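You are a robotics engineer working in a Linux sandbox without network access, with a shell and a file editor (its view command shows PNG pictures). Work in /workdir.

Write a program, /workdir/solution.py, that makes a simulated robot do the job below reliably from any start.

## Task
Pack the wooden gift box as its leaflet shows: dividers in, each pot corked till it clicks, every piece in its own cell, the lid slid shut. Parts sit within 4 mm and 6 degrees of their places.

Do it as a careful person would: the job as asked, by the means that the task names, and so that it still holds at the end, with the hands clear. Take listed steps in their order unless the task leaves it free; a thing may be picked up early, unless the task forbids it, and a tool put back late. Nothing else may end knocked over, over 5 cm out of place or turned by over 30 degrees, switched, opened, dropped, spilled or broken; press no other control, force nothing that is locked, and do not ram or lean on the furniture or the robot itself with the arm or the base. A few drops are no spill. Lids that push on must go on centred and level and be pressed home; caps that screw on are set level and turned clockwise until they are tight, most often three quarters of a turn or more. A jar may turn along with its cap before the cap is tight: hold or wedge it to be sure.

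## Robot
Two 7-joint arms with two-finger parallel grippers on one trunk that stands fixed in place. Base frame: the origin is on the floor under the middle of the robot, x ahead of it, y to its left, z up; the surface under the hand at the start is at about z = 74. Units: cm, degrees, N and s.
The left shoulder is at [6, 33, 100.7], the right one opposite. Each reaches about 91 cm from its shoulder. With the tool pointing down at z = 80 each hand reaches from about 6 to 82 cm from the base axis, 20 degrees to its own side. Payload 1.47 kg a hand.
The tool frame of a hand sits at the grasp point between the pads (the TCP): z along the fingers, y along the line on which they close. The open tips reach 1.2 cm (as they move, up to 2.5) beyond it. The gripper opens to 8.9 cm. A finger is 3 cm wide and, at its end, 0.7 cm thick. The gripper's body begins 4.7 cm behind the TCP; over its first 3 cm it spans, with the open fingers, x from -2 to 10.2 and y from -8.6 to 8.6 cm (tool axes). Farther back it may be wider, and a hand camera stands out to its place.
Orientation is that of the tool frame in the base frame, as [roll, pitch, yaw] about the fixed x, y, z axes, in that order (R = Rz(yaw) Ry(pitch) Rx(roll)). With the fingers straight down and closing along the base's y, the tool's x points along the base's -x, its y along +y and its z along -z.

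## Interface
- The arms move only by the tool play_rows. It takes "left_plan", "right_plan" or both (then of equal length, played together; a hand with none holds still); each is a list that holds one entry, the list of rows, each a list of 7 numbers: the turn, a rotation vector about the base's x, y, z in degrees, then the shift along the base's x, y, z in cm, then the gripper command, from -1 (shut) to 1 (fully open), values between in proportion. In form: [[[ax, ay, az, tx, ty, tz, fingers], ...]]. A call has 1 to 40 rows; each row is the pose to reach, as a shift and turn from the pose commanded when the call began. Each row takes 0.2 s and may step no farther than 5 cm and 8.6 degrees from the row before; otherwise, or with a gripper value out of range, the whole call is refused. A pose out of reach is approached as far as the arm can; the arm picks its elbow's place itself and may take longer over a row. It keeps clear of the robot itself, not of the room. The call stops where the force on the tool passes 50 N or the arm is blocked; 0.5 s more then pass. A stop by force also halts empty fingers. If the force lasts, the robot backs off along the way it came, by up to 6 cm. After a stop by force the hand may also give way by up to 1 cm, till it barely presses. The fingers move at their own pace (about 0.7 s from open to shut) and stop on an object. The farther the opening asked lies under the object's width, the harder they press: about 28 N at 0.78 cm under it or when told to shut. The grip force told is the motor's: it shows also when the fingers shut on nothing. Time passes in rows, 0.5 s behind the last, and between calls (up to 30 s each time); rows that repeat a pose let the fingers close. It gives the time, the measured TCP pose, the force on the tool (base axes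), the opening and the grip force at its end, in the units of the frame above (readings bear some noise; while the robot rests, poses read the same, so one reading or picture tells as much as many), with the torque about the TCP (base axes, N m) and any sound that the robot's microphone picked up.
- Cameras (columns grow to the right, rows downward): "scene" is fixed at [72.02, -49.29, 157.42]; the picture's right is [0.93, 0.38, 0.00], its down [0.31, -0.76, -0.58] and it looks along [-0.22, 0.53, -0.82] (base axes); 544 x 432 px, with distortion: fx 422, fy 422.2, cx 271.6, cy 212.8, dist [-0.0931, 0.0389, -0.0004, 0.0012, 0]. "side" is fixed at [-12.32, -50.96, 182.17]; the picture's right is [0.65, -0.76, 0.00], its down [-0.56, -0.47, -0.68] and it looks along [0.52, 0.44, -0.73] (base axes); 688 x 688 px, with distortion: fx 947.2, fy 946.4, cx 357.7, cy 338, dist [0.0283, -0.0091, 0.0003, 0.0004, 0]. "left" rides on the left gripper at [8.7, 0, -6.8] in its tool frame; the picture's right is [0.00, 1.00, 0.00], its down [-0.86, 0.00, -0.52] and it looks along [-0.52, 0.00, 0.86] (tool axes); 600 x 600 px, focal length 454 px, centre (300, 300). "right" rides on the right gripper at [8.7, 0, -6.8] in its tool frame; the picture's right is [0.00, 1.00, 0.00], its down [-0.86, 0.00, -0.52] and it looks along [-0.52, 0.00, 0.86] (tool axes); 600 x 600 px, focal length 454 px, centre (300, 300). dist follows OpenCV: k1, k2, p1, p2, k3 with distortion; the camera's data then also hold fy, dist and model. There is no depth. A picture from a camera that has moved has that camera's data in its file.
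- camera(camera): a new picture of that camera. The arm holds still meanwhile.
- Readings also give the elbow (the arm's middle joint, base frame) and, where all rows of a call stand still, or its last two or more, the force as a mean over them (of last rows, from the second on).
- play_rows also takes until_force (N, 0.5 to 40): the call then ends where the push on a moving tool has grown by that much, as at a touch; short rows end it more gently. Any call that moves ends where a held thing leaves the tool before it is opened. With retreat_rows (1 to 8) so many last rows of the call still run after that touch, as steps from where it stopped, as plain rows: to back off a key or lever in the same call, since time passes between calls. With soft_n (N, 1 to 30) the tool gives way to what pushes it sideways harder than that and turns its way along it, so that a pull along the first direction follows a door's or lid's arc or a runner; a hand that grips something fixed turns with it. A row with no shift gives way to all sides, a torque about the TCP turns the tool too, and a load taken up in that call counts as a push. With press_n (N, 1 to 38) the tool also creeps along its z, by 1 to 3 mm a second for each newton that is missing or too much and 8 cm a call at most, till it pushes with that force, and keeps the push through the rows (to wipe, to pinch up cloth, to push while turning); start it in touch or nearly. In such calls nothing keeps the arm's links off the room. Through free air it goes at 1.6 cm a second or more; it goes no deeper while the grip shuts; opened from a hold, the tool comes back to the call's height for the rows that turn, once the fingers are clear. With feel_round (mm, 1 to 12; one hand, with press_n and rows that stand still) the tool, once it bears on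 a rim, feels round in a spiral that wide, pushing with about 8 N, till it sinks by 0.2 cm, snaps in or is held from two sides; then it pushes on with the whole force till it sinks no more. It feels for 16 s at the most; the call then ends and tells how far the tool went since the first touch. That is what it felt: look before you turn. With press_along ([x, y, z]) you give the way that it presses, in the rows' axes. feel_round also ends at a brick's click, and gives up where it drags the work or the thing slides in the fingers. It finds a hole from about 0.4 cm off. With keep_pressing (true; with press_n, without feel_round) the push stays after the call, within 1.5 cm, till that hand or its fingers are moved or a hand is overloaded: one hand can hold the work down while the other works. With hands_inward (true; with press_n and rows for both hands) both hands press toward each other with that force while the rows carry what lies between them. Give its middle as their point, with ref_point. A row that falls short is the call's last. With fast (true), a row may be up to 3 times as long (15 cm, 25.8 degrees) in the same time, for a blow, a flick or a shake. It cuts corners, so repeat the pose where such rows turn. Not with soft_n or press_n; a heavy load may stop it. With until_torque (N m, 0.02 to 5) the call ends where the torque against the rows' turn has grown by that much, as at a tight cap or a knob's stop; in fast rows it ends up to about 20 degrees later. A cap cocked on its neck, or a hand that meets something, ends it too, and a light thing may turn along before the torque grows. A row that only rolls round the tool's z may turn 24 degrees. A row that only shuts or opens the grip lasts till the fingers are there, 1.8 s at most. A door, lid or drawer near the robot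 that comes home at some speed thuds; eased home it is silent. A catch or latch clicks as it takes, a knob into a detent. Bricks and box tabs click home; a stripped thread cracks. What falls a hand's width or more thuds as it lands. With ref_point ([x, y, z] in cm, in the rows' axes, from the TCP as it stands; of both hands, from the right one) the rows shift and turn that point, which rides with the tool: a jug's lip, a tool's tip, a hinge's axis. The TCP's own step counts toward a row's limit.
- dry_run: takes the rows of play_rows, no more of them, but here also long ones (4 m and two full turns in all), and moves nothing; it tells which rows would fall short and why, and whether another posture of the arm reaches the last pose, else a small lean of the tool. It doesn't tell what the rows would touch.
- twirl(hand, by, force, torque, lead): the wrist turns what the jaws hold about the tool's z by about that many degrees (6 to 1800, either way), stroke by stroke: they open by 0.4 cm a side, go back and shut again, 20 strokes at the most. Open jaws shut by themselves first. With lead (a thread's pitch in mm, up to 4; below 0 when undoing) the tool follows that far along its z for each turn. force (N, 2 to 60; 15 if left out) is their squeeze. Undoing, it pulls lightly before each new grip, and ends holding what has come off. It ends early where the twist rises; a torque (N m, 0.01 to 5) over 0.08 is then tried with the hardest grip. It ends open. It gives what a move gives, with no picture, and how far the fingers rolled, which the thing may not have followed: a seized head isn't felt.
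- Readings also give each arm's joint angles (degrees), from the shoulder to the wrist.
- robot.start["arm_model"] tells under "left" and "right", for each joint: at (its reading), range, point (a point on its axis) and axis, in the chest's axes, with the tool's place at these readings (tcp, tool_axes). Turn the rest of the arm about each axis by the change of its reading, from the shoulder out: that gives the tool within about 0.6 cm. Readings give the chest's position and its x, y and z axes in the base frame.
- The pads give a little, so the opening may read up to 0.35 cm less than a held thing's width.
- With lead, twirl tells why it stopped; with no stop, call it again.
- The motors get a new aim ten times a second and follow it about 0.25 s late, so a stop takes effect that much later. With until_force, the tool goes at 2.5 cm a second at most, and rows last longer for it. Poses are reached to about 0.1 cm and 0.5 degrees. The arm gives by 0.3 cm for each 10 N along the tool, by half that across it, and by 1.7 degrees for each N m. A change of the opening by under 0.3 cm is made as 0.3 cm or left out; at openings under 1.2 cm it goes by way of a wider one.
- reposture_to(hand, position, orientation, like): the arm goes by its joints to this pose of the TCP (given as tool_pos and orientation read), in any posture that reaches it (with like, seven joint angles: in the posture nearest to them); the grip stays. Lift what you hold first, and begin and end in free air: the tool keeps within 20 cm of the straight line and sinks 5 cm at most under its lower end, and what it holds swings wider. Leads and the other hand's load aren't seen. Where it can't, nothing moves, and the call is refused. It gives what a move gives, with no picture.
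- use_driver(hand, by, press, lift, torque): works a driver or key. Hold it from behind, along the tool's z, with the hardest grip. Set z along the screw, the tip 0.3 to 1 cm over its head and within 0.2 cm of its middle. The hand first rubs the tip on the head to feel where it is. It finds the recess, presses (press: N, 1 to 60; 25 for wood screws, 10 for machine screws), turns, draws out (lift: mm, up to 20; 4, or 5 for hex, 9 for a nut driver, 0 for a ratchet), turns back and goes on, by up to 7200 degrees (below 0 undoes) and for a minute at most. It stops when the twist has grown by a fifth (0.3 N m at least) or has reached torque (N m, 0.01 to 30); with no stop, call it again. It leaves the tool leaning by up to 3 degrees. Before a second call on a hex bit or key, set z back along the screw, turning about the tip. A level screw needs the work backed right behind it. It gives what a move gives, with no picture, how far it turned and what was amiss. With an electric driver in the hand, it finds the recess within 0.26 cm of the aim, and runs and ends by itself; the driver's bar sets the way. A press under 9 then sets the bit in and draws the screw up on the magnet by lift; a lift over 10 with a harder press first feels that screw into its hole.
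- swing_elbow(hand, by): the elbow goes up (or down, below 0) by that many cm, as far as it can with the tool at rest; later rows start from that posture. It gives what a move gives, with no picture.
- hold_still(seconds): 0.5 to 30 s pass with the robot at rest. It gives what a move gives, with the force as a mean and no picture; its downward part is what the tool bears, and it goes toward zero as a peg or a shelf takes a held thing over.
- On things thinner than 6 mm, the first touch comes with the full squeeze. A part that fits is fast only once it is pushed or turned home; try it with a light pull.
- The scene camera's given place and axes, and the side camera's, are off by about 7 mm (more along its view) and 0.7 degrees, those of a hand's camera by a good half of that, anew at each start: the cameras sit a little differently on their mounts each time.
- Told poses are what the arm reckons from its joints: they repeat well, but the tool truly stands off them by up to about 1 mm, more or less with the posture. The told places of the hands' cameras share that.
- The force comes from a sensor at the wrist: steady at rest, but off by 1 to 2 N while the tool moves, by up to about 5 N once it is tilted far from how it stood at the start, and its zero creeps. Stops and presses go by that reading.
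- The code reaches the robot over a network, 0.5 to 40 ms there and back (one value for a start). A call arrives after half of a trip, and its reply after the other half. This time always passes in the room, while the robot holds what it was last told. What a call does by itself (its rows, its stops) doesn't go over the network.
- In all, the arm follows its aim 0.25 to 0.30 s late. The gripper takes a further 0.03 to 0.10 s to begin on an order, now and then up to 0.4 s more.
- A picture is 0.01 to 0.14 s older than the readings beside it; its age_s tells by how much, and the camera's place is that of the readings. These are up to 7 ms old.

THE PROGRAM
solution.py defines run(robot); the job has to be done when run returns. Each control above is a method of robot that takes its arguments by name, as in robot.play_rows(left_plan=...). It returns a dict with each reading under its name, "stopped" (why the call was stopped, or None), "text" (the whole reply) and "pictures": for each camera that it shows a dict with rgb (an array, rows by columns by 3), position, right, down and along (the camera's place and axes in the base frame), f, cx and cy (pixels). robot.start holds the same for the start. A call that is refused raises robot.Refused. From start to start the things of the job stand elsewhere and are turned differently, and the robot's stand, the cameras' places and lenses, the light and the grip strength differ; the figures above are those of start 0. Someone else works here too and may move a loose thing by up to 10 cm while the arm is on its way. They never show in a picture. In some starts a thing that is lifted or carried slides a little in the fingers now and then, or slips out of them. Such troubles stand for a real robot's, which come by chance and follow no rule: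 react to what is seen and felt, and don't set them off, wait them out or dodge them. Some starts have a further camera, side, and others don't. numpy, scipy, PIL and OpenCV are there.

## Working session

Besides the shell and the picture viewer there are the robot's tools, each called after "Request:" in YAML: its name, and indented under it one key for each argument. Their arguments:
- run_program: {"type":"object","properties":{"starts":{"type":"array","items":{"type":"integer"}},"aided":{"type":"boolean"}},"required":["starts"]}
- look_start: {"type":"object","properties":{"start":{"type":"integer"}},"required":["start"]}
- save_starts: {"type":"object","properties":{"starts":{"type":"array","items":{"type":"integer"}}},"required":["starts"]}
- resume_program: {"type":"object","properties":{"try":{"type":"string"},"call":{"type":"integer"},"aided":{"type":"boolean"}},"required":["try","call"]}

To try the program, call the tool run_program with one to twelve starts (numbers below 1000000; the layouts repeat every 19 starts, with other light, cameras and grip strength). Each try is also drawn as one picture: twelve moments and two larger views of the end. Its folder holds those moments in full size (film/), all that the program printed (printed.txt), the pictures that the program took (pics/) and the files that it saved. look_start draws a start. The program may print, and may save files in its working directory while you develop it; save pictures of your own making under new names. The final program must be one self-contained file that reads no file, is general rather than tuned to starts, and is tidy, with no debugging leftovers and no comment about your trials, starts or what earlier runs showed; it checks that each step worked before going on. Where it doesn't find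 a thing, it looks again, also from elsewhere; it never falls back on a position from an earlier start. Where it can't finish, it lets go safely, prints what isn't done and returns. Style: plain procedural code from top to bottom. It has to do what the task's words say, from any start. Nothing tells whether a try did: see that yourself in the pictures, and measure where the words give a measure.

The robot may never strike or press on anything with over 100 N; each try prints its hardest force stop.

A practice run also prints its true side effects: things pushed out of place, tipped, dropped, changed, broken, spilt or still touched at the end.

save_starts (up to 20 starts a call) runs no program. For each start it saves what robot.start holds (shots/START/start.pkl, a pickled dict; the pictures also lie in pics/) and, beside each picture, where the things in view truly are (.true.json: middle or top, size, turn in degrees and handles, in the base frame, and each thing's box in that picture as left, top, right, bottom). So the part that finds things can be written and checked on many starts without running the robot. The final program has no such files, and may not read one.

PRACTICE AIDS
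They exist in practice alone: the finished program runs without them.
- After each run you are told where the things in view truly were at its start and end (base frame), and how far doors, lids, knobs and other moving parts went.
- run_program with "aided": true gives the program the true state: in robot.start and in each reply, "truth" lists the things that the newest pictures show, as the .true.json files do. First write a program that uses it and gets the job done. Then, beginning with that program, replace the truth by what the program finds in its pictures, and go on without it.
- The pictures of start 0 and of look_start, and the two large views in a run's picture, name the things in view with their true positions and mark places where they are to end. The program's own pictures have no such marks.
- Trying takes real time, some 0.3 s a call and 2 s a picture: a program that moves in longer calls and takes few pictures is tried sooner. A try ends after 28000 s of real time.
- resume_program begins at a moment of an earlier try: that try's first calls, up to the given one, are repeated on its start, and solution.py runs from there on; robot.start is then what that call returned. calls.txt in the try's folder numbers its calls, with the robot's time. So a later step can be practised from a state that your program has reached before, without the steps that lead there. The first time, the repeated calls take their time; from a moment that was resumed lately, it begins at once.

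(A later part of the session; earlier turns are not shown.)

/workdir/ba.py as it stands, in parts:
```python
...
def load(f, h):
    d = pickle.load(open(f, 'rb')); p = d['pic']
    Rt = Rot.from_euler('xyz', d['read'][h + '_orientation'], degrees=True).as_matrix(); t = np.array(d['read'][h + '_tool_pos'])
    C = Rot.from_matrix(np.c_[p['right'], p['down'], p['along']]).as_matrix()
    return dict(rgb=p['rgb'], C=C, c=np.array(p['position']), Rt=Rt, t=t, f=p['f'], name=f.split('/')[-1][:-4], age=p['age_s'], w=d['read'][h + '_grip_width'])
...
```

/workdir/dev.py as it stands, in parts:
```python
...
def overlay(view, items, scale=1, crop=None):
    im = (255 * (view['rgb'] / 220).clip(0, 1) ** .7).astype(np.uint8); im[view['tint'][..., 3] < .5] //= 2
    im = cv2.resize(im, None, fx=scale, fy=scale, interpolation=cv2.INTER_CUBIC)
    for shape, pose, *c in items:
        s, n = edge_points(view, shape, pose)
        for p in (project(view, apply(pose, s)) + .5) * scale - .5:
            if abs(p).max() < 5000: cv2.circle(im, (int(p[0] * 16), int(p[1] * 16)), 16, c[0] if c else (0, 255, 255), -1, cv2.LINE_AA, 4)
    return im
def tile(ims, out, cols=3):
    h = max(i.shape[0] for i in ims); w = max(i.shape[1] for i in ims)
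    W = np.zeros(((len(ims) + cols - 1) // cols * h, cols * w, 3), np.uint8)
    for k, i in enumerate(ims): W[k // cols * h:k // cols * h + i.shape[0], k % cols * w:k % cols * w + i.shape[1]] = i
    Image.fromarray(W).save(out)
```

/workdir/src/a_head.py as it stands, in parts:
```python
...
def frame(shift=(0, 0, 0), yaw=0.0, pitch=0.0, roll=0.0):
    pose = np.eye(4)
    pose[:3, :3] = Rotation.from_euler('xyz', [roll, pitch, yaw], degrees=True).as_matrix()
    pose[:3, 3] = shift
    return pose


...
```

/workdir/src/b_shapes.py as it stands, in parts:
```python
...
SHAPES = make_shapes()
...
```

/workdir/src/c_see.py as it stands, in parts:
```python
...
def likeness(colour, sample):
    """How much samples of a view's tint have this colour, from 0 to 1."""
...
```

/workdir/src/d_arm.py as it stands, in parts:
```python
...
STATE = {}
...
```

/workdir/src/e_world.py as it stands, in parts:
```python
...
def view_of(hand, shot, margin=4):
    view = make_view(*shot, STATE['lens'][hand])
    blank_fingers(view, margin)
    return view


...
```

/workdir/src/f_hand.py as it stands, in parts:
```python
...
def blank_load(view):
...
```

```bash
cd /workdir && cat src/g_job.py src/x_dev.py
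```

```text
# ---------------------------------------------------------------- the job

def divider_ways(hand, name, box, spare=0.0):
    """The ways to hold a divider with which this hand can also set it into the box, each with its pose there."""
    x, yaw = DIVIDERS[name]
    return [(grip, width, seat) for grip, width in grips(name) for flip in (0, 180)
            for seat in [frame((x, 0, BOX_FLOOR), yaw + flip)]
            if reaches(hand, pose_of(name) @ grip)
            and all(reaches(hand, box @ seat @ frame(yaw=turn) @ grip, spare) for turn in (0, 22))]


def cell_poses(hand, name, box, spare=0.0):
    """Tool poses over a cell that this hand reaches, closing along the box; their height is still to be set."""
    x, y = CELLS[name]
    poses = [box @ pointing_down((x, y, 8), yaw) for yaw in (90, 270)]
    return [pose for pose in poses if reaches(hand, pose, spare)]


def lid_ways(hand, box, maps, spare=0.0):
    """The ways to hold the lid with which this hand can slide it in, with nothing in its way."""
    places = [box @ frame((x, 0, BOX_SILL)) for x in (LID_OUT + 1, LID_OUT / 2, LID_SHUT)]
    points = body_points(SHAPES['lid'])
    return [(grip, width) for grip, width in grips('lid')
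            if all(reaches(hand, place @ grip, spare) for place in places)
            and all(room(maps, apply(place, np.vstack([points, apply(grip, hand_points(width))]))) > 3
                    for place in places)]


def box_suits(box, maps, spare):
    """Whether all that is left to do can be done with the box at this pose."""
    todo = [name for name in (*CELLS, *DIVIDERS) if name not in STATE['packed']]
    return (all(any(cell_poses(hand, name, box, spare) for hand in SIDE) for name in todo if name in CELLS)
            and any(lid_ways(hand, box, maps, spare) for hand in SIDE)
            and all(any(divider_ways(hand, name, box, spare) for hand in SIDE) for name in todo if name in DIVIDERS))


def settle_box():
    """Move the box only if its cells are out of reach or the lid has no room to slide in."""
    maps = obstacles(*(name for name in STATE['things'] if name != 'stand'))
    pose_of('lid')
    if not box_suits(pose_of('box'), maps, 0.0):
        shift_thing('box', lambda box: box_suits(box, maps, 1.5), 1.2)
        hand = min(SIDE, key=lambda hand: distance(tool_pose(hand), pose_of('box')))
        check_box(hand)


def check_box(hand):
    """Measure the box from above with an empty hand."""
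    views = [view_of(hand, shot) for shot in tour(hand, poses_round(hand, pose_of('box')[:3, 3], 21)[1:3])]
    pose, score = fit(views, SHAPES['box'], pose_of('box'), on_table(1.5, 6))
    if score < 0.55:
        raise Trouble('the box is not where it was')
    put('box', 'box', pose)
    return views


def pack(name):
    STATE['packed'].append(name)
    del STATE['things'][name]


def fit_divider(name):
    """Lower a divider into the box at a slant, square it up over the ribs, and push it to the floor."""
    maps = obstacles(name)
    ways = [(rank(hand, pose_of(name) @ grip, width, maps) + min(slack(hand, pose_of('box') @ seat @ grip), 6) / 6
             - len(line(hand, pose_of(name) @ grip, pose_of('box') @ seat @ grip)) / 50, hand, grip, width, seat)
            for hand in SIDE for grip, width, seat in divider_ways(hand, name, pose_of('box'))]
    if not ways:
        raise Trouble(f'no hand can bring the {name} to the box')
    _, hand, grip, width, seat = max(ways, key=lambda way: way[0])
    take(hand, name, grip, width)

    def at(box, height, slant):
        return holding_at(box @ seat @ frame((0, 0, height - BOX_FLOOR), slant))
    play(hand, line(hand, tool_pose(hand), shifted(tool_pose(hand), 2.5 * UP), 0.8))
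    hover_over(hand, 'box', lambda box: at(box, BOX_TOP + 1.5, 22), 0.5)
    box = pose_of('box')
    go(hand, at(box, BOX_TOP + 1.5, 22))
    over_ribs = 4.1 if kind_of(name) == 'long' else 4.8
    if feel(hand, at(box, over_ribs, 22), 4) > 0.3:
        raise Trouble(f'the {name} met the rim of the box')
    go(hand, at(box, over_ribs, 0), 0.5)
    if feel(hand, at(box, BOX_FLOOR - 0.35, 0), 10, 0.25) > 1.1:
        raise Trouble(f'the {name} did not slide into its slots')
    let_go(hand, 1.2)
    pack(name)


def cork(name):
    """Set a cork into the pot where it stands, then press it with shut fingers until it clicks."""
    corks = [other_name for other_name in STATE['things'] if other_name.startswith('cork')]
    if not corks:
        raise Trouble('no cork was found')
    mouth = [(pointing_down((0, 0, 6.7), yaw), 2.74) for yaw in range(0, 360, 10)]
    hands = [hand for hand in SIDE if best_grip(hand, name, mouth)[0] > -np.inf]
    if not hands:
        hands = [min(SIDE, key=lambda hand: np.linalg.norm(from_shoulder(hand, pose_of(name)[:3, 3])))]
        bring_near(name, hands[0], mouth)

    def merit(choice):
        hand, which = choice
        return (np.clip(best_grip(hand, which)[0], -6, 3) + bool(cell_poses(hand, name, pose_of('box'))) / 2
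                - distance(pose_of(which), pose_of(name)) / 15)
    hand, which = max(itertools.product(hands, corks), key=merit)
    take(hand, which, *bring_near(which, hand))
    over = best_grip(hand, name, mouth, obstacles(name, which))[1]
    spin = frame(yaw=heading(over[:3, 1]) - heading(STATE['load']['grip'][:3, 1]))

    def at(pot, height):
        return holding_at(pot @ frame((0, 0, height)) @ spin)
    hover_over(hand, name, lambda pot: at(pot, 7.0), 0.35)
    pot = pose_of(name)
    go(hand, at(pot, 5.5))
    STATE['heard'] = ''
    left = feel(hand, at(pot, 3.3), 7, 0.2)
    if not 0.15 < left < 1.5:
        raise Trouble(f'the cork did not enter the {name}')
    let_go(hand)
    del STATE['things'][which]
    put(name, name.replace(' pot', ' corked'), pot)
    STATE['corked'].append(name)
    press_cork(hand, name, over)


def press_cork(hand, name, over):
    """Press on the cork's top with shut fingers."""
    set_fingers(hand, 0)
    check_place(hand, name, 0.8, 0.3)
    on_top = pose_of(name) @ frame((0, 0, 5.85 + tip(0) - over[2, 3])) @ over
    go(hand, shifted(on_top, 1.2 * UP))
    feel(hand, shifted(on_top, -0.4 * UP), 5, 0.15)
    for force in (20, 30, 38):
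        if 'snap' not in STATE['heard']:
            play(hand, [tool_pose(hand)] * 8, press_n=force)
    if 'snap' not in STATE['heard']:
        raise Trouble(f'the cork of the {name} did not click')
    STATE['clicked'].append(name)
    go(hand, shifted(on_top, 2.5 * UP))


def fit_piece(name):
    """Cork it if it is a pot, and stand it in its cell."""
    pose_of(name)
    if name.endswith('pot') and name not in STATE['corked']:
        cork(name)
    hands = [hand for hand in SIDE if cell_poses(hand, name, pose_of('box'))]
    if not hands:
        raise Trouble(f'no hand reaches the cell of the {name}')
    hand = max(hands, key=lambda hand: min(best_grip(hand, name)[0], 3) - distance(tool_pose(hand), pose_of(name)) / 50)
    take(hand, name, *bring_near(name, hand))
    maps = obstacles(name, 'box')
    over = max(cell_poses(hand, name, pose_of('box')),
               key=lambda pose: min(rank(hand, pose, 2.7, maps), 4) - len(line(hand, tool_pose(hand), pose)) / 50)
    spin = frame(yaw=heading((inverse(pose_of('box')) @ over)[:3, 1]) - heading(STATE['load']['grip'][:3, 1]))

    def at(box, height):
        return holding_at(box @ frame((*CELLS[name], height)) @ spin)
    hover_over(hand, 'box', lambda box: at(box, BOX_TOP + 1.3), 0.5)
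    box = pose_of('box')
    go(hand, at(box, BOX_TOP + 1.3))
    left = feel(hand, at(box, BOX_FLOOR + 1.6), 5, 0.5)
    if left > 0.3 or feel(hand, at(box, BOX_FLOOR - 0.15), 4, 0.2) > 1.3:
        raise Trouble(f'the {name} did not go down into its cell')
    let_go(hand, 0.5)
    pack(name)


def fit_lid():
    """Lay the lid's far edge on the sill and slide it home."""
    maps = obstacles('box', 'lid')
    ways = {hand: lid_ways(hand, pose_of('box'), maps) for hand in SIDE}
    if not any(ways.values()):
        raise Trouble('the lid has no room to slide in')
    hand = max((hand for hand in SIDE if ways[hand]), key=lambda hand: best_grip(hand, 'lid', ways[hand])[0])
    take(hand, 'lid', *bring_near('lid', hand, ways[hand]))

    def at(box, x, height, dip=0.0):
        return holding_at(box @ frame((x + HANDLE, 0, height), pitch=-dip) @ frame((-HANDLE, 0, 0)))
    hover_over(hand, 'box', lambda box: at(box, 2, BOX_TOP + 2), 0.45)
    box, load, view = pose_of('box'), STATE['load'], look(hand)
    axes = np.kron(np.eye(2), box[:3, :3].T)
    seen = search([view], SHAPES['lid'], load_pose(), axes[[1, 4, 5]] * [[2], [0.3], [0.8]])
    seen, met = refine([view], SHAPES['lid'], seen, axes * [[2], [0.3], [0.3], [0.03], [0.2], [0.3]])
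    load['grip'] = inverse(seen) @ view['tool']
    go(hand, at(box, LID_OUT, BOX_TOP + 1.2, 1), 2.0)
    go(hand, at(box, LID_OUT, BOX_SILL + 0.18, 1), 0.5)
    feel(hand, at(box, LID_OUT - 3, BOX_SILL + 0.1, 0.5), 8, 0.2)
    feel(hand, at(box, LID_SHUT + 2, BOX_SILL + 0.03), 8, 0.5)
    feel(hand, at(box, LID_SHUT - 0.3, BOX_SILL + 0.03), 8, 0.2)
    let_go(hand)
    pack('lid')


def give_up_load():
    """Leave the hands empty and high: what is still held is set down on the nearest free place."""
    load = STATE['load']
    if load:
        hand, name = load['hand'], load['name']
        try:
            check_load(hand)
            rise(hand, tool_pose(hand)[2, 3] + 2)
            STATE['things'][name]['pose'] = load_pose()
            maps = obstacles(name)
            set_down(hand, next(pose for pose in free_places(name, [heading(load_pose()[:3, 0])], 2.0)
                                if rank(hand, holding_at(pose), load['width'], maps) > 1))
        except (Trouble, StopIteration):
            STATE['load'] = None
    for hand in SIDE:
        if tool_pose(hand)[2, 3] < HIGH - 0.5:
            set_fingers(hand, min(OPEN, max(STATE['opening'][hand], width_of(hand) + 0.5)))
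            rise(hand)
        set_fingers(hand, OPEN)


def run(robot):
    STATE.update(robot=robot, reply=robot.start, heard='', opening={'left': OPEN, 'right': OPEN}, lens={},
                 things={}, load=None, corked=[], clicked=[], packed=[])
    steps = [*DIVIDERS, *CELLS, 'lid']
    troubles = 0
    survey(calibrate_cameras())
    while troubles < 5 and len(STATE['packed']) < len(steps):
        name = next(name for name in steps if name not in STATE['packed'])
        try:
            settle_box()
            if name in DIVIDERS:
                fit_divider(name)
            elif name in CELLS:
                fit_piece(name)
            else:
                fit_lid()
        except (Trouble, robot.Refused) as trouble:
            print(f'Trying again: {trouble}.')
            troubles += 1
            give_up_load()
            survey(overview())
    for hand in SIDE:
        park(hand)
    left = [name for name in steps if name not in STATE['packed']]
    print('Not done: ' + ', '.join(left) + '.' if left else 'The box is packed and shut.')


# ======== development logging (not part of the final program)
import pickle, time, traceback, copy, builtins
np.set_printoptions(precision=2, suppress=True, linewidth=250)
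_LOG = open('log.txt', 'w'); _N = {'pic': 0, 'depth': 0, 'truth': []}
def _log(*a):
    _LOG.write(f"{STATE['reply']['time']:6.1f} " + '  ' * _N['depth'] + ' '.join(map(str, a)) + '\n'); _LOG.flush()
def _s(x):
    if isinstance(x, np.ndarray) and x.shape == (4, 4): return f"[{x[0,3]:.2f} {x[1,3]:.2f} {x[2,3]:.2f} y{heading(x[:3,1])-90:.1f} t{np.degrees(np.arccos(min(1,abs(x[2,2])))):.1f}]"
    if isinstance(x, (float, np.floating)): return f'{x:.2f}'
    if isinstance(x, tuple): return '(' + ' '.join(_s(k) for k in x) + ')'
    if isinstance(x, (str, int, bool)) or x is None: return str(x)
    if isinstance(x, list) and all(isinstance(k, str) for k in x): return str(x)
    return '.'
def _wrap(name, enter=True):
    f = globals()[name]
    def g(*a, **k):
        if enter: _log(name, *[_s(x) for x in a]); _N['depth'] += 1
        try: r = f(*a, **k)
        except Trouble as e:
            if not hasattr(e, 'logged'): _log('TROUBLE', e); e.logged = 1
            raise
        finally: _N['depth'] -= enter
        if not enter: _log(name, *[_s(x) for x in a], '->', _s(r))
        return r
    globals()[name] = g
for _n in DEV_ENTER: _wrap(_n)
for _n in DEV_LEAVE: _wrap(_n, False)
_call = call
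def call(control, **k):
    r = _call(control, **k); _N['calls'] = _N.get('calls', 0) + 1
    h = k.get('hand') or ('left' if 'left_plan' in k else 'right'); opt = {a: b for a, b in k.items() if a in ('until_force', 'press_n', 'soft_n')}
    _log('.', _N['calls'], control[:4], h[0], len(k[h + '_plan'][0]) if h + '_plan' in k else '', opt or '', _s(tool_pose(h)), 'w', width_of(h), 'F', r[h + '_wrist_force'], 'M', r[h + '_moment'], 'j', [round(r[h + '_joint angles'][i]) for i in (2, 4, 6)], (r['stopped'] or '')[:60], 'HEARD ' + str(r['heard']) if r.get('heard') else '')
    return r
def snap(hand):
    r = STATE['robot'].camera(camera=hand); _N['calls'] = _N.get('calls', 0) + 1
    shot = r['pictures'][hand], tool_pose(hand), width_of(hand); _N['pic'] += 1; _N['truth'] = r.get('truth') or []
    pickle.dump({'hand': hand, 'shot': ({**shot[0], 'rgb': cv2.imencode('.png', shot[0]['rgb'])[1]}, *shot[1:]), 'truth': _N['truth'], 'state': {k: v for k, v in STATE.items() if k not in ('robot', 'reply', 'clutter')}}, open(f"v{_N['pic']:03d}.pkl", 'wb'))
    _log('pic', _N['pic'], hand)
    if STATE['load'] and _N['truth']:
        p = load_pose(); c = apply(p, np.mean(bounds(shape_of(STATE['load']['name'])), axis=0))
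        t = min(_N['truth'], key=lambda t: np.linalg.norm(t['centre'] - c))
        _log('HELD', t['name'], (t['centre'] - c) @ tool_pose(hand)[:3, :3], 'tilt', t.get('tilt'), 'yaw', round(wrap(t.get('yaw', 0) - heading(p[:3, 0])), 1))
    return shot
_fit = fit
def fit(views, shape, pose, freedom):
    r = _fit(views, shape, pose, freedom)
    if not _N.get('quiet'):
        name = [k for k in SHAPES if SHAPES[k] is shape]; c = apply(r[0], np.mean(bounds(shape), axis=0))
        t = min(_N['truth'], key=lambda t: np.linalg.norm(t['centre'] - c), default=None)
        _log('fit', name, _s(r), 'moved', step_between(pose, r[0])[2:], *(('err', c - t['centre'], round(wrap(heading(r[0][:3, 0]) - t.get('yaw', 0)), 1)) if t else ()))
    return r
_find = find
def find(views, name, *a):
    _N['quiet'] = 1; r = _find(views, name, *a); _N['quiet'] = 0
    _log('find', name, *[f'({p[0,3]:.1f} {p[1,3]:.1f} {heading(p[:3,0]):.0f}) {s:.2f}' for p, s in r[:6 if name == 'cork' else 2]])
    return r
_note_clutter = note_clutter
def note_clutter(views):
    _note_clutter(views); pickle.dump({k: v for k, v in STATE.items() if k != 'robot'}, open(f"s{_N['pic']:03d}.pkl", 'wb'))
_run = run
def run(robot):
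    t = time.process_time()
    try: _run(robot)
    except Exception: _log(traceback.format_exc()); print(traceback.format_exc()[-600:])
    _log('END cpu', time.process_time() - t)
```

```bash
cd /workdir && ls runs runs/009_start0 | head -60; cd runs/009_start0; cat printed.txt | head; grep -v -e ' \. [0-9]' -e ' pic ' -e travel -e hover_over -e check_place -e let_go log.txt | cut -c1-200 | sed -n '1,400p'
```

```text
runs:
002_start0
003_start0
004_start0
005_start0
006_start0
007_start1
007_start2
007_start3
007_start4
008_start10
008_start11
008_start13
008_start17
008_start18
008_start6
008_start8
008_start9
009_start0

runs/009_start0:
calls.txt
film
film.png
log.txt
pics
printed.txt
s016.pkl
s071.pkl
solution.py
v001.pkl
v002.pkl
v003.pkl
v004.pkl
v005.pkl
v006.pkl
v007.pkl
v008.pkl
v009.pkl
v010.pkl
v011.pkl
v012.pkl
v013.pkl
v014.pkl
v015.pkl
v016.pkl
v017.pkl
v018.pkl
v019.pkl
v020.pkl
v021.pkl
v022.pkl
v023.pkl
v024.pkl
v025.pkl
v026.pkl
v027.pkl
v028.pkl
v029.pkl
v030.pkl
Trying again: the yellow pot is not where it was.
The box is packed and shut.
  33.3 find box (64.8 8.4 99) 0.71 (64.8 8.3 -81) 0.69
  47.2 calibrate . [64.79 8.39 74.00 y-260.7 t0.0] -> ([-0.19 0.39 -0.07 y-0.3 t0.5] [65.45 8.42 74.00 y-260.5 t0.0] 0.58)
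  47.2 calibrate . [64.79 8.39 74.00 y-80.7 t0.0] -> ([-0.13 0.37 -0.10 y-0.2 t0.5] [65.53 8.09 74.00 y-80.6 t0.0] 0.91)
  64.1 calibrate . [64.79 8.39 74.00 y-260.7 t0.0] -> ([0.12 -0.34 -0.55 y-0.1 t0.3] [65.44 8.44 74.00 y-260.7 t0.0] 0.59)
  64.1 calibrate . [64.79 8.39 74.00 y-80.7 t0.0] -> ([-0.13 -0.18 -0.59 y-0.0 t0.6] [65.50 8.08 74.00 y-80.6 t0.0] 0.88)
  64.1 survey .
  64.1   find box (65.5 8.1 -81) 0.90 (65.5 8.1 99) 0.71
  64.1   find lid (64.7 -15.7 -63) 0.93 (64.7 -15.7 -63) 0.91
  64.1   find burner (47.2 19.7 0) 0.62 (71.2 23.3 0) 0.36
  64.1   find match holder (49.1 -9.2 0) 0.79
  64.1   find red pot (40.9 29.0 0) 0.64 (60.1 46.1 0) 0.22
  64.1   find green pot (40.1 39.1 0) 0.51
  64.1   find yellow pot (71.1 23.3 0) 0.65 (47.1 19.7 0) 0.52
  64.1   find purple pot (48.8 5.9 0) 0.70
  64.1   find rack (61.4 30.6 -0) 0.61 (82.2 -0.8 163) 0.24
  64.1   find cork (37.2 -3.3 0) 0.87 (52.6 -3.2 0) 0.85 (36.2 11.0 0) 0.84 (47.7 -15.2 0) 0.83 (69.0 -21.5 0) 0.39 (66.9 -22.6 0) 0.36
  64.1   note_things . -> []
  64.1   take left box [0.00 -5.60 7.43 y-180.0 t0.0] 0.90
  76.5       fit ['box'] ([65.50 8.04 74.00 y-80.6 t0.0] 0.91) moved [-0.02 -0.02 -0.05  0.  ] err [-0.1   0.04  0.04] 0.4
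  82.2     feel left [59.97 7.13 81.43 y-260.6 t0.0] -> -0.01
  83.3   set_down left [64.00 8.00 74.00 y-105.0 t0.0]
  89.8     feel left [58.59 9.45 81.18 y75.0 t0.0] 8 0.20 -> 0.31
  92.9 check_box left
 101.9   fit ['box'] ([63.97 8.05 74.00 y-104.8 t0.0] 0.91) moved [ 0.16 -0.03  0.05  0.  ] err [-0.03  0.05  0.04] 0.2
 101.9 fit_divider long divider
 101.9   take left long divider [0.00 -0.00 3.69 y-180.0 t0.0] 0.30
 112.1     fit ['long'] ([61.42 34.10 74.40 y-0.0 t0.0] 0.80) moved [ 0.09 -0.01 -0.07  0.  ] err [-0.08 -0.    0.  ] -0.0
 117.8     feel left [61.42 34.10 78.09 y-180.0 t0.0] -> -0.01
 125.6     HELD long divider [ 0.03  0.03 -0.02] tilt 0 yaw -0.1
 125.6     fit ['box'] ([63.97 8.06 74.00 y-104.9 t0.0] 0.90) moved [-0.03 -0.    0.01  0.  ] err [-0.03  0.06  0.04] 0.1
 130.0   feel left [63.97 8.09 81.78 y-82.9 t0.0] 4 -> -0.05
 138.0   feel left [63.98 8.09 77.93 y-104.9 t0.0] 10 0.25 -> 0.32
 140.7 fit_divider first short divider
 140.7   take left first short divider [-2.40 -0.00 3.69 y-180.0 t0.0] 0.30
 150.5     fit ['short'] ([61.43 30.50 74.40 y0.0 t0.0] 0.76) moved [ 0.13  0.01 -0.06  0.  ] err [-0.07  0.    0.  ] 0.0
 156.2     feel left [59.03 30.50 78.09 y-180.0 t0.0] -> -0.00
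 165.1     HELD short divider [ 0.04 -0.02  0.01] tilt 0 yaw -0.4
 165.1     fit ['box'] ([64.03 8.07 74.00 y-104.8 t0.0] 0.89) moved [0.1  0.06 0.01 0.  ] err [-0.07  0.07  0.04] 0.2
 171.0   feel left [62.34 10.33 82.53 y-172.8 t0.0] 4 -> 0.04
 179.6   feel left [62.40 11.24 77.98 y-194.8 t0.0] 10 0.25 -> 0.32
 182.3 fit_divider second short divider
 182.3   take left second short divider [-2.40 -0.00 3.69 y-180.0 t0.0] 0.30
 193.2     fit ['short'] ([61.42 26.89 74.40 y0.0 t0.0] 0.79) moved [ 0.13  0.01 -0.07  0.  ] err [-0.08 -0.01  0.  ] 0.0
 198.9     feel left [59.02 26.89 78.09 y-180.0 t0.0] -> 0.02
 207.9     HELD short divider [ 0.04  0.01 -0.04] tilt 0 yaw -0.4
 207.9     fit ['box'] ([64.06 8.09 74.00 y-104.8 t0.0] 0.88) moved [-0.04  0.03  0.02  0.  ] err [-0.04  0.09  0.04] 0.2
 213.8   feel left [60.99 5.23 82.49 y-172.8 t0.0] 4 -> 0.05
 222.4   feel left [61.05 6.14 77.94 y-194.8 t0.0] 10 0.25 -> 0.36
 225.2 fit_piece red pot
 225.2   cork red pot
 225.2     take left cork 1 [0.00 -0.00 3.13 y-180.0 t0.0] 2.74
 232.1         fit ['cork'] ([37.21 -3.29 74.00 y0.0 t0.0] 0.80) moved [ 0.    0.03 -0.02  0.  ] err [0.01 0.01 0.04] -59.0
 237.2       feel left [37.21 -3.29 77.13 y-180.0 t0.0] -> 0.00
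 237.2       fit ['cork'] ([37.20 -3.28 74.00 y0.0 t0.0] 0.72) moved [ 0.   -0.01  0.01  0.  ] err [0.   0.02 0.04] -59.0
 246.1       HELD cork [-0.06 -0.07  0.02] tilt 1 yaw 58.5
 246.1       fit ['red pot'] ([40.92 29.04 74.00 y0.0 t0.0] 0.78) moved [0.   0.04 0.02 0.  ] err [-0.08  0.04  0.  ] 111.0
 249.7     feel left [40.93 28.99 80.43 y-260.0 t0.2] 7 0.20 -> 0.54
 252.2     press_cork left red pot [0.00 0.00 6.70 y-260.0 t0.0]
 253.4       fit ['red corked'] ([40.92 29.19 74.00 y0.0 t0.0] 0.73) moved [ 0.   -0.    0.15  0.  ] err [-0.08  0.09  0.72] 111.0
 258.9       feel left [40.92 29.19 81.82 y-260.0 t0.0] 5 0.15 -> 0.48
 265.1   take left red pot [0.00 -0.00 6.98 y-260.0 t0.0] 2.74
 268.2       fit ['red corked'] ([41.01 29.07 74.00 y0.0 t0.0] 0.65) moved [ 0.    0.1  -0.13  0.  ] err [-0.09 -0.03  0.72] 111.0
 273.1     feel left [41.01 29.07 80.98 y-260.0 t0.0] -> 0.05
 273.1     fit ['red corked'] ([41.05 29.05 74.00 y0.0 t0.0] 0.57) moved [ 0.    0.03 -0.02  0.  ] err [-0.05 -0.05  0.72] 111.0
 279.9     HELD red pot [-0.03 -0.04  0.71] tilt 0 yaw -110.7
 279.9     fit ['box'] ([64.08 8.08 74.00 y-104.9 t0.0] 0.88) moved [-0.04  0.02 -0.01  0.  ] err [-0.12  0.08  0.04] 0.1
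 286.1   feel left [67.95 12.44 83.20 y-194.9 t0.1] 5 0.50 -> -0.03
 288.3   feel left [67.95 12.44 81.45 y-194.9 t0.1] 4 0.20 -> 0.80
 290.6 fit_piece green pot
 290.6   cork green pot
 290.6     take left cork 3 [0.00 -0.00 3.13 y-180.0 t0.0] 2.74
 296.1         fit ['cork'] ([36.29 10.93 74.00 y0.0 t0.0] 0.88) moved [ 0.    0.06 -0.02  0.  ] err [-0.01  0.03  0.04] -9.0
 301.1       feel left [36.29 10.93 77.13 y-180.0 t0.0] -> -0.02
 301.1       fit ['cork'] ([36.28 10.92 74.00 y0.0 t0.0] 0.73) moved [ 0.   -0.01 -0.01  0.  ] err [-0.02  0.02  0.04] -9.0
 309.4       HELD cork [ 0.02 -0.04 -0.02] tilt 1 yaw 9.0
 309.4       fit ['green pot'] ([40.02 39.13 74.00 y0.0 t0.0] 0.66) moved [ 0.   -0.05  0.    0.  ] err [-0.08  0.03  0.  ] -76.0
 314.9     feel left [40.03 39.11 80.40 y-230.0 t0.1] 7 0.20 -> 0.53
 317.2     press_cork left green pot [0.00 0.00 6.70 y-230.0 t0.0]
 318.4       fit ['green corked'] ([40.00 39.20 74.00 y0.0 t0.0] 0.71) moved [ 0.   -0.02  0.07  0.  ] err [-0.1   0.    0.72] -76.0
 321.9       feel left [40.00 39.20 81.82 y-230.0 t0.0] 5 0.15 -> 0.50
 327.0   take left green pot [0.00 -0.00 6.98 y-210.0 t0.0] 2.74
 330.5       fit ['green corked'] ([40.11 39.15 74.00 y0.0 t0.0] 0.58) moved [ 0.    0.11 -0.06  0.  ] err [ 0.01 -0.05  0.72] -76.0
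 335.6     feel left [40.11 39.15 80.98 y-210.0 t0.0] -> -0.02
 335.6     fit ['green corked'] ([40.00 39.22 74.00 y0.0 t0.0] 0.48) moved [ 0.   -0.11  0.07  0.  ] err [-0.1   0.02  0.72] -76.0
 346.4     HELD green pot [0.07 0.05 0.67] tilt 1 yaw 76.6
 346.4     fit ['box'] ([64.17 8.28 74.00 y-104.4 t0.0] 0.89) moved [0.42 0.1  0.2  0.  ] err [-0.03  0.08  0.04] 0.6
 352.8   feel left [65.51 2.57 83.11 y-194.4 t0.1] 5 0.50 -> -0.05
 354.7   feel left [65.51 2.57 81.36 y-194.4 t0.1] 4 0.20 -> 0.85
 357.5 fit_piece burner
 357.5   take left burner [-0.00 -0.00 5.73 y90.0 t0.0] 2.75
 364.9       fit ['burner'] ([47.23 19.71 74.00 y0.0 t0.0] 0.63) moved [0.   0.03 0.04 0.  ] err [-0.07  0.11  0.  ] -104.0
 368.3     feel left [47.23 19.71 79.73 y90.0 t0.0] -> -0.06
 368.3     fit ['burner'] ([47.26 19.71 74.00 y0.0 t0.0] 0.60) moved [0.   0.02 0.   0.  ] err [-0.04  0.11  0.  ] -104.0
 376.1     HELD brass burner [ 0.15  0.01 -0.04] tilt 1 yaw 104.1
 376.1     fit ['box'] ([64.22 8.27 74.00 y-104.5 t0.0] 0.91) moved [-0.06  0.05 -0.01  0.  ] err [0.02 0.07 0.04] 0.5
 382.4   feel left [61.62 8.95 81.88 y-194.5 t0.1] 5 0.50 -> 0.02
 384.8   feel left [61.62 8.95 80.13 y-194.5 t0.1] 4 0.20 -> 0.13
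 387.1 fit_piece match holder
 387.1   take left match holder [-0.00 -0.00 5.73 y60.0 t0.0] 2.60
 393.5       fit ['match holder'] ([49.16 -9.13 74.00 y0.0 t0.0] 0.82) moved [0.   0.02 0.07 0.  ] err [-0.04  0.07  0.  ] 80.0
 398.8     feel left [49.16 -9.13 79.73 y60.0 t0.0] -> -0.06
 398.8     fit ['match holder'] ([49.17 -9.13 74.00 y0.0 t0.0] 0.73) moved [ 0.    0.01 -0.    0.  ] err [-0.03  0.07  0.  ] 80.0
 407.6     HELD match holder [ 0.15 -0.04 -0.06] tilt 0 yaw -79.7
 407.6     fit ['box'] ([64.20 8.26 74.00 y-104.5 t0.0] 0.91) moved [-0.02 -0.02 -0.01  0.  ] err [0.   0.06 0.04] 0.5
 413.9   feel left [66.73 7.59 82.05 y-194.5 t0.2] 5 0.50 -> 0.03
 416.3   feel left [66.73 7.59 80.30 y-194.5 t0.2] 4 0.20 -> 0.12
 418.9 fit_piece yellow pot
 418.9   cork yellow pot
 418.9     take left cork 2 [-0.00 -0.00 3.13 y70.0 t0.0] 2.74
 426.4         fit ['cork'] ([52.53 -3.32 74.00 y0.0 t0.0] 0.88) moved [ 0.   -0.05 -0.11  0.  ] err [-0.07 -0.02  0.04] 170.0
 431.2       feel left [52.53 -3.32 77.13 y70.0 t0.0] -> 0.07
 431.2       fit ['cork'] ([52.53 -3.34 74.00 y0.0 t0.0] 0.82) moved [ 0.    0.   -0.02  0.  ] err [-0.07 -0.04  0.04] 170.0
 439.1       HELD cork [-0.09 -0.   -0.03] tilt 0 yaw -170.7
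 439.1       fit ['yellow pot'] ([70.35 24.29 74.00 y0.0 t0.0] 0.28) moved [ 0.   -0.78  1.03  0.  ] err [-0.85  1.09  0.  ] 39.0
 439.1       TROUBLE the yellow pot is not where it was
 439.1 give_up_load
 440.1   set_down left [70.40 30.40 74.00 y39.7 t0.0]
 446.3     feel left [70.40 30.41 76.86 y-250.2 t0.1] 5 0.20 -> 0.28
 482.5 survey .
 482.5   find box (64.2 8.3 -105) 0.90 (64.2 8.3 75) 0.85
 482.5   find lid (64.7 -15.7 -63) 0.91 (64.7 -15.7 -63) 0.91
 482.5   find yellow pot (71.1 23.3 0) 0.42 (61.9 9.0 0) 0.39
 482.5   find purple pot (48.8 5.8 0) 0.72 (66.9 7.6 0) 0.29
 482.5   find cork (47.7 -15.2 0) 0.84 (70.3 30.6 0) 0.53 (78.6 5.3 0) 0.34 (57.1 -31.7 0) 0.31 (41.2 59.1 0) 0.28 (67.7 -30.2 0) 0.24
 482.5   note_things . -> ['yellow pot']
 534.8   find box (64.2 8.3 -105) 0.93 (64.3 8.6 75) 0.74
 534.8   find lid (64.7 -15.7 -63) 0.91 (64.7 -15.7 -63) 0.91
 534.8   find yellow pot (71.2 23.3 0) 0.66 (61.8 9.1 0) 0.31
 534.8   find purple pot (48.7 5.8 0) 0.71
 534.8   find cork (47.7 -15.2 0) 0.85 (70.3 30.6 0) 0.75 (66.8 -22.6 0) 0.37 (69.0 -21.4 0) 0.36 (60.3 34.3 0) 0.24 (67.4 -29.9 0) 0.23
 534.8   note_things . -> []
 534.8 fit_piece yellow pot
 534.8   cork yellow pot
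 534.8     take left cork 2 [0.00 -0.00 3.13 y-250.0 t0.0] 2.74
 545.8         fit ['cork'] ([70.43 30.48 74.00 y0.0 t0.0] 0.84) moved [ 0.    0.08 -0.11  0.  ] err [-0.07 -0.02  0.04] 131.0
 550.8       feel left [70.43 30.48 77.13 y-250.0 t0.0] -> -0.02
 550.8       fit ['cork'] ([70.45 30.43 74.00 y0.0 t0.0] 0.81) moved [ 0.    0.02 -0.06  0.  ] err [-0.05 -0.07  0.04] 131.0
 557.1       HELD cork [-0.03 -0.03 -0.04] tilt 0 yaw -130.6
 557.1       fit ['yellow pot'] ([71.11 23.23 74.00 y0.0 t0.0] 0.55) moved [ 0.   -0.06 -0.06  0.  ] err [-0.09  0.03  0.  ] 39.0
 561.7     feel left [71.05 23.24 80.40 y-190.0 t0.1] 7 0.20 -> 0.54
 564.4     press_cork left yellow pot [0.00 0.00 6.70 y-190.0 t0.0]
 565.5       fit ['yellow corked'] ([70.98 23.23 74.00 y0.0 t0.0] 0.62) moved [ 0.   -0.13 -0.    0.  ] err [-0.02  0.03  0.72] 39.0
 569.6       feel left [70.98 23.23 81.82 y-190.0 t0.0] 5 0.15 -> 0.46
 579.1   take left yellow pot [0.00 -0.00 6.98 y-260.0 t0.0] 2.74
 586.4       fit ['yellow corked'] ([70.98 23.19 74.00 y0.0 t0.0] 0.58) moved [ 0.    0.   -0.04  0.  ] err [-0.02 -0.01  0.72] 39.0
 589.3     feel left [70.98 23.19 80.98 y-260.0 t0.0] -> 0.02
 589.3     fit ['yellow corked'] ([70.99 23.16 74.00 y0.0 t0.0] 0.51) moved [ 0.    0.01 -0.03  0.  ] err [-0.01 -0.04  0.72] 39.0
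 596.8     HELD yellow pot [-0.01  0.02  0.7 ] tilt 0 yaw -38.3
 596.8     fit ['box'] ([64.19 8.23 74.00 y-104.5 t0.0] 0.93) moved [ 0.    0.02 -0.03  0.  ] err [-0.01  0.03  0.04] 0.5
 601.1   feel left [62.89 13.93 83.19 y-194.5 t0.1] 5 0.50 -> 0.07
 603.3   feel left [62.89 13.93 81.44 y-194.5 t0.1] 4 0.20 -> 0.80
 605.6 fit_piece purple pot
 605.6   cork purple pot
 605.6     take left cork 1 [-0.00 -0.00 3.13 y60.0 t0.0] 2.74
 611.0         fit ['cork'] ([47.64 -15.26 74.00 y0.0 t0.0] 0.88) moved [ 0.   -0.1  -0.09  0.  ] err [-0.06 -0.06  0.04] -53.0
 614.2       feel left [47.64 -15.26 77.13 y60.0 t0.0] -> 0.06
 614.2       fit ['cork'] ([47.65 -15.27 74.00 y0.0 t0.0] 0.82) moved [ 0.    0.01 -0.01  0.  ] err [-0.05 -0.07  0.04] -53.0
 622.0       HELD cork [-0.03 -0.05 -0.  ] tilt 0 yaw 53.8
 622.0       fit ['purple pot'] ([48.79 5.88 74.00 y0.0 t0.0] 0.75) moved [0.   0.06 0.06 0.  ] err [-0.01  0.08  0.  ] 20.0
 627.7     feel left [48.77 5.90 80.46 y90.0 t0.3] 7 0.20 -> 0.56
 630.0     press_cork left purple pot [0.00 0.00 6.70 y90.0 t0.0]
 631.2       fit ['purple corked'] ([48.78 6.06 74.00 y0.0 t0.0] 0.76) moved [ 0.   -0.    0.18  0.  ] err [-0.02  0.06  0.72] 20.0
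 635.0       feel left [48.78 6.06 81.82 y90.0 t0.0] 5 0.15 -> 0.47
 643.4   take left purple pot [-0.00 -0.00 6.98 y90.0 t0.0] 2.74
 646.5       fit ['purple corked'] ([48.86 5.90 74.00 y0.0 t0.0] 0.62) moved [ 0.    0.07 -0.16  0.  ] err [-0.04  0.    0.72] 20.0
 651.6     feel left [48.86 5.90 80.98 y90.0 t0.0] -> -0.11
 651.6     fit ['purple corked'] ([48.84 5.89 74.00 y0.0 t0.0] 0.54) moved [ 0.   -0.02 -0.01  0.  ] err [-0.06 -0.01  0.72] 20.0
 657.6     HELD purple pot [ 0.01 -0.02  0.67] tilt 0 yaw -19.4
 657.6     fit ['box'] ([64.19 8.40 74.00 y-104.8 t0.0] 0.93) moved [-0.24 -0.    0.17  0.  ] err [-0.11  0.1   0.04] 0.2
 663.9   feel left [60.27 4.07 83.15 y-194.8 t0.1] 5 0.50 -> 0.02
 665.9   feel left [60.27 4.07 81.40 y-194.8 t0.1] 4 0.20 -> 0.83
 668.2 fit_lid
 668.2   take right lid [7.60 0.00 2.95 y-90.0 t0.0] 1.60
 680.4       fit ['lid'] ([64.68 -15.63 74.00 y-63.1 t0.0] 0.71) moved [-0.01  0.01  0.06  0.  ] err [-0.02  0.07  0.2 ] -0.1
 685.0     feel right [68.12 -22.40 76.95 y-153.1 t0.0] -> -0.02
 692.9     HELD sliding lid [0.01 0.05 0.19] tilt 0 yaw 0.0
 692.9     fit ['box'] ([64.21 8.41 74.00 y-104.7 t0.0] 0.77) moved [0.02 0.02 0.01 0.  ] err [-0.09  0.11  0.04] 0.3
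 692.9   HELD sliding lid [0.01 0.05 0.19] tilt 0 yaw 0.0
 704.4   feel right [58.82 -12.14 83.68 y-195.0 t0.8] 8 0.20 -> 0.01
 709.5   feel right [61.71 -1.14 83.61 y-195.0 t1.3] 8 0.50 -> -0.02
 712.6   feel right [62.30 1.08 83.61 y-195.0 t1.3] 8 0.20 -> 0.10
 720.0 END cpu 15.763533678
```

```bash
cd /workdir && cat dev.py; cd runs/009_start0; grep -n -e ' pic ' log.txt | sed -n '48,60p'; grep -n -A14 'hover_over left yellow pot' log.txt | head -24 | cut -c1-220; sed -n '/fit_lid/,$p' log.txt | tail -32 | cut -c1-220
```

```text
import glob, pickle, sys, time
from PIL import Image
for _f in sorted(glob.glob('/workdir/src/[a-w]_*.py')): exec(compile(open(_f).read(), _f, 'exec'))
np.set_printoptions(precision=2, suppress=True, linewidth=170)
RUNS = sorted(glob.glob('/workdir/runs/007*') + glob.glob('/workdir/runs/008*'))
def raw(run, h, n):
    d = pickle.load(open(f'{run}/{h[0].upper()}{n}.pkl', 'rb')); r = d['read']; o = r[h + '_orientation']
    return d['pic'], frame(r[h + '_tool_pos'], o[2], o[1], o[0]), r[h + '_grip_width'], d['truth']
def tpose(t): return frame((*t['centre'][:2], t['foot_top_z'][0]), t.get('yaw', 0))
def overlay(view, items, scale=1, crop=None):
    im = (255 * (view['rgb'] / 220).clip(0, 1) ** .7).astype(np.uint8); im[view['tint'][..., 3] < .5] //= 2
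    im = cv2.resize(im, None, fx=scale, fy=scale, interpolation=cv2.INTER_CUBIC)
    for shape, pose, *c in items:
        s, n = edge_points(view, shape, pose)
        for p in (project(view, apply(pose, s)) + .5) * scale - .5:
            if abs(p).max() < 5000: cv2.circle(im, (int(p[0] * 16), int(p[1] * 16)), 16, c[0] if c else (0, 255, 255), -1, cv2.LINE_AA, 4)
    return im
def tile(ims, out, cols=3):
    h = max(i.shape[0] for i in ims); w = max(i.shape[1] for i in ims)
    W = np.zeros(((len(ims) + cols - 1) // cols * h, cols * w, 3), np.uint8)
    for k, i in enumerate(ims): W[k // cols * h:k // cols * h + i.shape[0], k % cols * w:k % cols * w + i.shape[1]] = i
    Image.fromarray(W).save(out)
485: 407.6     pic 48 left
510: 426.4         pic 49 left
518: 431.2       pic 50 left
527: 439.1       pic 51 left
548: 455.4 pic 52 left
551: 457.8 pic 53 left
554: 461.5 pic 54 left
557: 463.8 pic 55 left
561: 472.6 pic 56 right
564: 476.4 pic 57 right
567: 480.1 pic 58 right
570: 482.5 pic 59 right
581: 493.8   pic 60 left
522: 432.2     hover_over left yellow pot . 0.35
523- 432.2       travel left [71.13 23.27 84.16 y-250.0 t0.1]
524- 437.2         . 332 play l 22  [71.21 23.22 85.58 y-250.2 t0.1] w 2.76 F [0.0, -0.3, -0.5] M [0.03, 0.01, 0.01] j [-11, 8, -66]  
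525- 438.2         . 333 play l 2  [71.08 23.31 84.12 y-249.7 t0.1] w 2.76 F [0.2, 0.0, -0.4] M [-0.01, 0.03, 0.02] j [-11, 9, -66]  
526- 439.1         . 334 play l 2  [71.12 23.23 84.19 y-250.2 t0.1] w 2.76 F [0.3, 0.1, -0.3] M [-0.01, 0.06, 0.01] j [-11, 8, -66]  
527- 439.1       pic 51 left
528- 439.1       HELD cork [-0.09 -0.   -0.03] tilt 0 yaw -170.7
529- 439.1       fit ['yellow pot'] ([70.35 24.29 74.00 y0.0 t0.0] 0.28) moved [ 0.   -0.78  1.03  0.  ] err [-0.85  1.09  0.  ] 39.0
530- 439.1       TROUBLE the yellow pot is not where it was
531- 439.1 give_up_load
532- 440.1   . 336 play l 1  [71.12 23.25 86.21 y-250.2 t0.1] w 2.76 F [0.5, 0.3, 0.2] M [-0.03, 0.08, 0.0] j [-11, 8, -66]  
533- 440.1   set_down left [70.40 30.40 74.00 y39.7 t0.0]
534- 440.1     travel left [70.40 30.41 78.46 y-250.2 t0.1]
535- 441.6       . 337 play l 5  [70.37 30.37 86.19 y-250.3 t0.0] w 2.76 F [0.2, -0.3, -0.1] M [0.03, 0.04, 0.01] j [-11, 8, -72]  
536- 443.2       . 338 play l 5  [70.50 30.46 78.46 y-250.2 t0.1] w 2.76 F [0.0, 0.0, -0.2] M [0.01, 0.01, 0.01] j [-12, 10, -74]  
--
645: 552.0     hover_over left yellow pot . 0.35
646- 552.0       travel left [71.11 23.30 84.10 y-190.0 t0.1]
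647- 555.2         . 422 play l 13  [71.11 23.33 84.11 y-190.3 t0.2] w 2.76 F [0.1, 0.3, -0.4] M [-0.02, 0.02, 0.01] j [-8, 6, -5]  
648- 556.2         . 423 play l 2  [71.12 23.24 84.13 y-189.7 t0.4] w 2.76 F [0.2, 0.2, -0.3] M [-0.01, 0.04, 0.02] j [-8, 6, -4]  
649- 557.1         . 424 play l 2  [71.07 23.28 84.12 y-190.2 t0.1] w 2.76 F [0.3, 0.2, -0.5] M [-0.03, 0.05, 0.02] j [-8, 6, -5]  
650- 557.1       pic 74 left
651- 557.1       HELD cork [-0.03 -0.03 -0.04] tilt 0 yaw -130.6
652- 557.1       fit ['yellow pot'] ([71.11 23.23 74.00 y0.0 t0.0] 0.55) moved [ 0.   -0.06 -0.06  0.  ] err [-0.09  0.03  0.  ] 39.0
 685.0     feel right [68.12 -22.40 76.95 y-153.1 t0.0] -> -0.02
 686.0     . 522 play r 1  [68.06 -22.42 76.94 y-153.1 t0.0] w 1.6 F [0.1, -0.2, 0.2] M [0.01, 0.01, 0.02] j [1, -1, -17]  
 686.0   hover_over right box . 0.45
 686.0     travel right [61.68 -0.87 86.42 y-194.8 t0.0]
 690.1       . 523 play r 17  [61.71 -0.87 86.41 y-194.6 t0.1] w 1.6 F [0.4, 0.0, -0.6] M [-0.03, 0.08, 0.02] j [-3, 2, 43]  
 691.0       . 524 play r 2  [61.66 -0.86 86.48 y-195.0 t0.3] w 1.6 F [0.3, 0.1, -0.9] M [-0.04, 0.04, 0.02] j [-3, 2, 44]  
 692.0       . 525 play r 2  [61.71 -0.87 86.37 y-194.5 t0.4] w 1.6 F [0.5, 0.0, -0.8] M [-0.04, 0.07, 0.01] j [-3, 2, 43]  
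 692.9       . 526 play r 2  [61.67 -0.87 86.44 y-195.0 t0.3] w 1.6 F [0.4, -0.2, -0.8] M [0.01, 0.06, 0.02] j [-3, 2, 44]  
 692.9     pic 87 right
 692.9     HELD sliding lid [0.01 0.05 0.19] tilt 0 yaw 0.0
 692.9     fit ['box'] ([64.21 8.41 74.00 y-104.7 t0.0] 0.77) moved [0.02 0.02 0.01 0.  ] err [-0.09  0.11  0.04] 0.3
 692.9     check_place right box -> 0.02
 692.9   pic 88 right
 692.9   HELD sliding lid [0.01 0.05 0.19] tilt 0 yaw 0.0
 695.4   . 529 play r 9  [58.01 -15.04 85.68 y-195.0 t0.3] w 1.6 F [0.2, -0.2, -0.8] M [0.0, 0.04, 0.01] j [-5, 2, 33]  
 696.4   . 530 play r 2  [58.10 -15.01 85.66 y-195.0 t0.7] w 1.6 F [0.2, -0.1, -0.5] M [-0.01, 0.03, 0.02] j [-5, 3, 32]  
 697.4   . 531 play r 2  [58.11 -15.00 85.65 y-195.0 t0.2] w 1.6 F [0.0, -0.2, -0.6] M [-0.01, 0.02, 0.01] j [-5, 3, 32]  
 698.9   . 532 play r 5  [58.06 -15.04 83.77 y-194.5 t0.5] w 1.6 F [0.4, 0.0, -0.7] M [-0.03, 0.05, 0.01] j [-5, 3, 32]  
 699.9   . 533 play r 2  [58.06 -15.04 83.74 y-195.0 t0.7] w 1.6 F [0.1, 0.1, -0.5] M [-0.06, 0.03, 0.0] j [-5, 2, 33]  
 700.8   . 534 play r 2  [58.02 -14.96 83.72 y-195.0 t0.4] w 1.6 F [0.2, 0.2, -0.7] M [-0.07, 0.03, 0.02] j [-5, 3, 32]  
 704.4   . 535 play r 15 {'until_force': 8} [58.85 -12.16 83.65 y-195.2 t0.6] w 1.6 F [0.3, -0.3, -2.2] M [-0.18, 0.17, -0.01] j [-4, 3, 35]  
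 704.4   feel right [58.82 -12.14 83.68 y-195.0 t0.8] 8 0.20 -> 0.01
 709.5   . 536 play r 23 {'until_force': 8} [61.75 -1.13 83.62 y-195.0 t1.3] w 1.6 F [0.0, -0.4, -2.2] M [-0.22, 0.13, -0.02] j [-2, 3, 43]  
 709.5   feel right [61.71 -1.14 83.61 y-195.0 t1.3] 8 0.50 -> -0.02
 712.6   . 537 play r 12 {'until_force': 8} [62.25 0.99 83.58 y-195.0 t1.4] w 1.6 F [0.6, -1.6, -3.1] M [-0.01, 0.13, -0.01] j [-2, 2, 45]  
 712.6   feel right [62.30 1.08 83.61 y-195.0 t1.3] 8 0.20 -> 0.10
 712.6   let_go right
 713.5     . 538 play r 1  [62.35 1.08 83.70 y-195.0 t1.6] w 3.24 F [0.2, -0.1, 0.0] M [0.02, 0.04, 0.01] j [-2, 2, 45]  
 714.9     . 539 play r 4  [62.06 0.83 89.05 y-195.0 t1.4] w 3.24 F [0.3, -0.2, -0.4] M [0.04, 0.02, 0.03] j [-2, 2, 45]  
 715.7 . 540 play r 1  [62.13 0.84 89.98 y-195.0 t1.4] w 3.24 F [0.2, -0.2, -0.4] M [0.03, 0.03, 0.02] j [-2, 2, 45]  
 720.0 . 541 repo r   [29.94 -50.07 104.00 y-74.9 t0.2] w 3.24 F [0.2, 0.0, -0.1] M [0.03, 0.02, 0.01] j [-3, -1, -139]  
 720.0 END cpu 15.763533678
```

```bash
cd /workdir && cat >> dev.py <<'EOF'
def vload(run, n):
    d = pickle.load(open(f'/workdir/runs/{run}/v{n:03d}.pkl', 'rb')); p, tool, w = d['shot']
    d['shot'] = ({**p, 'rgb': cv2.imdecode(p['rgb'], 1)}, tool, w); STATE.update(d['state']); return d
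def vview(run, n, load=True):
    d = vload(run, n); v = view_of(d['hand'], d['shot'])
    if load and STATE['load'] and STATE['load']['hand'] == d['hand']: blank_load(v)
    return v
EOF
cat > tmp/t1.py <<'EOF'
exec(open('/workdir/dev.py').read())
ims=[]
for n in (51,74):
    v=vview('009_start0',n); ims.append(overlay(v,[(SHAPES['yellow pot'],frame((71.15,23.25,74)))]))
    l=likeness('yellow',v['tint'])*v['tint'][...,3]; ims.append(np.dstack([l*255]*3).astype(np.uint8))
tile(ims,'/workdir/tmp/a.png',2)
EOF
python3 tmp/t1.py
```

```text
(no output)
```

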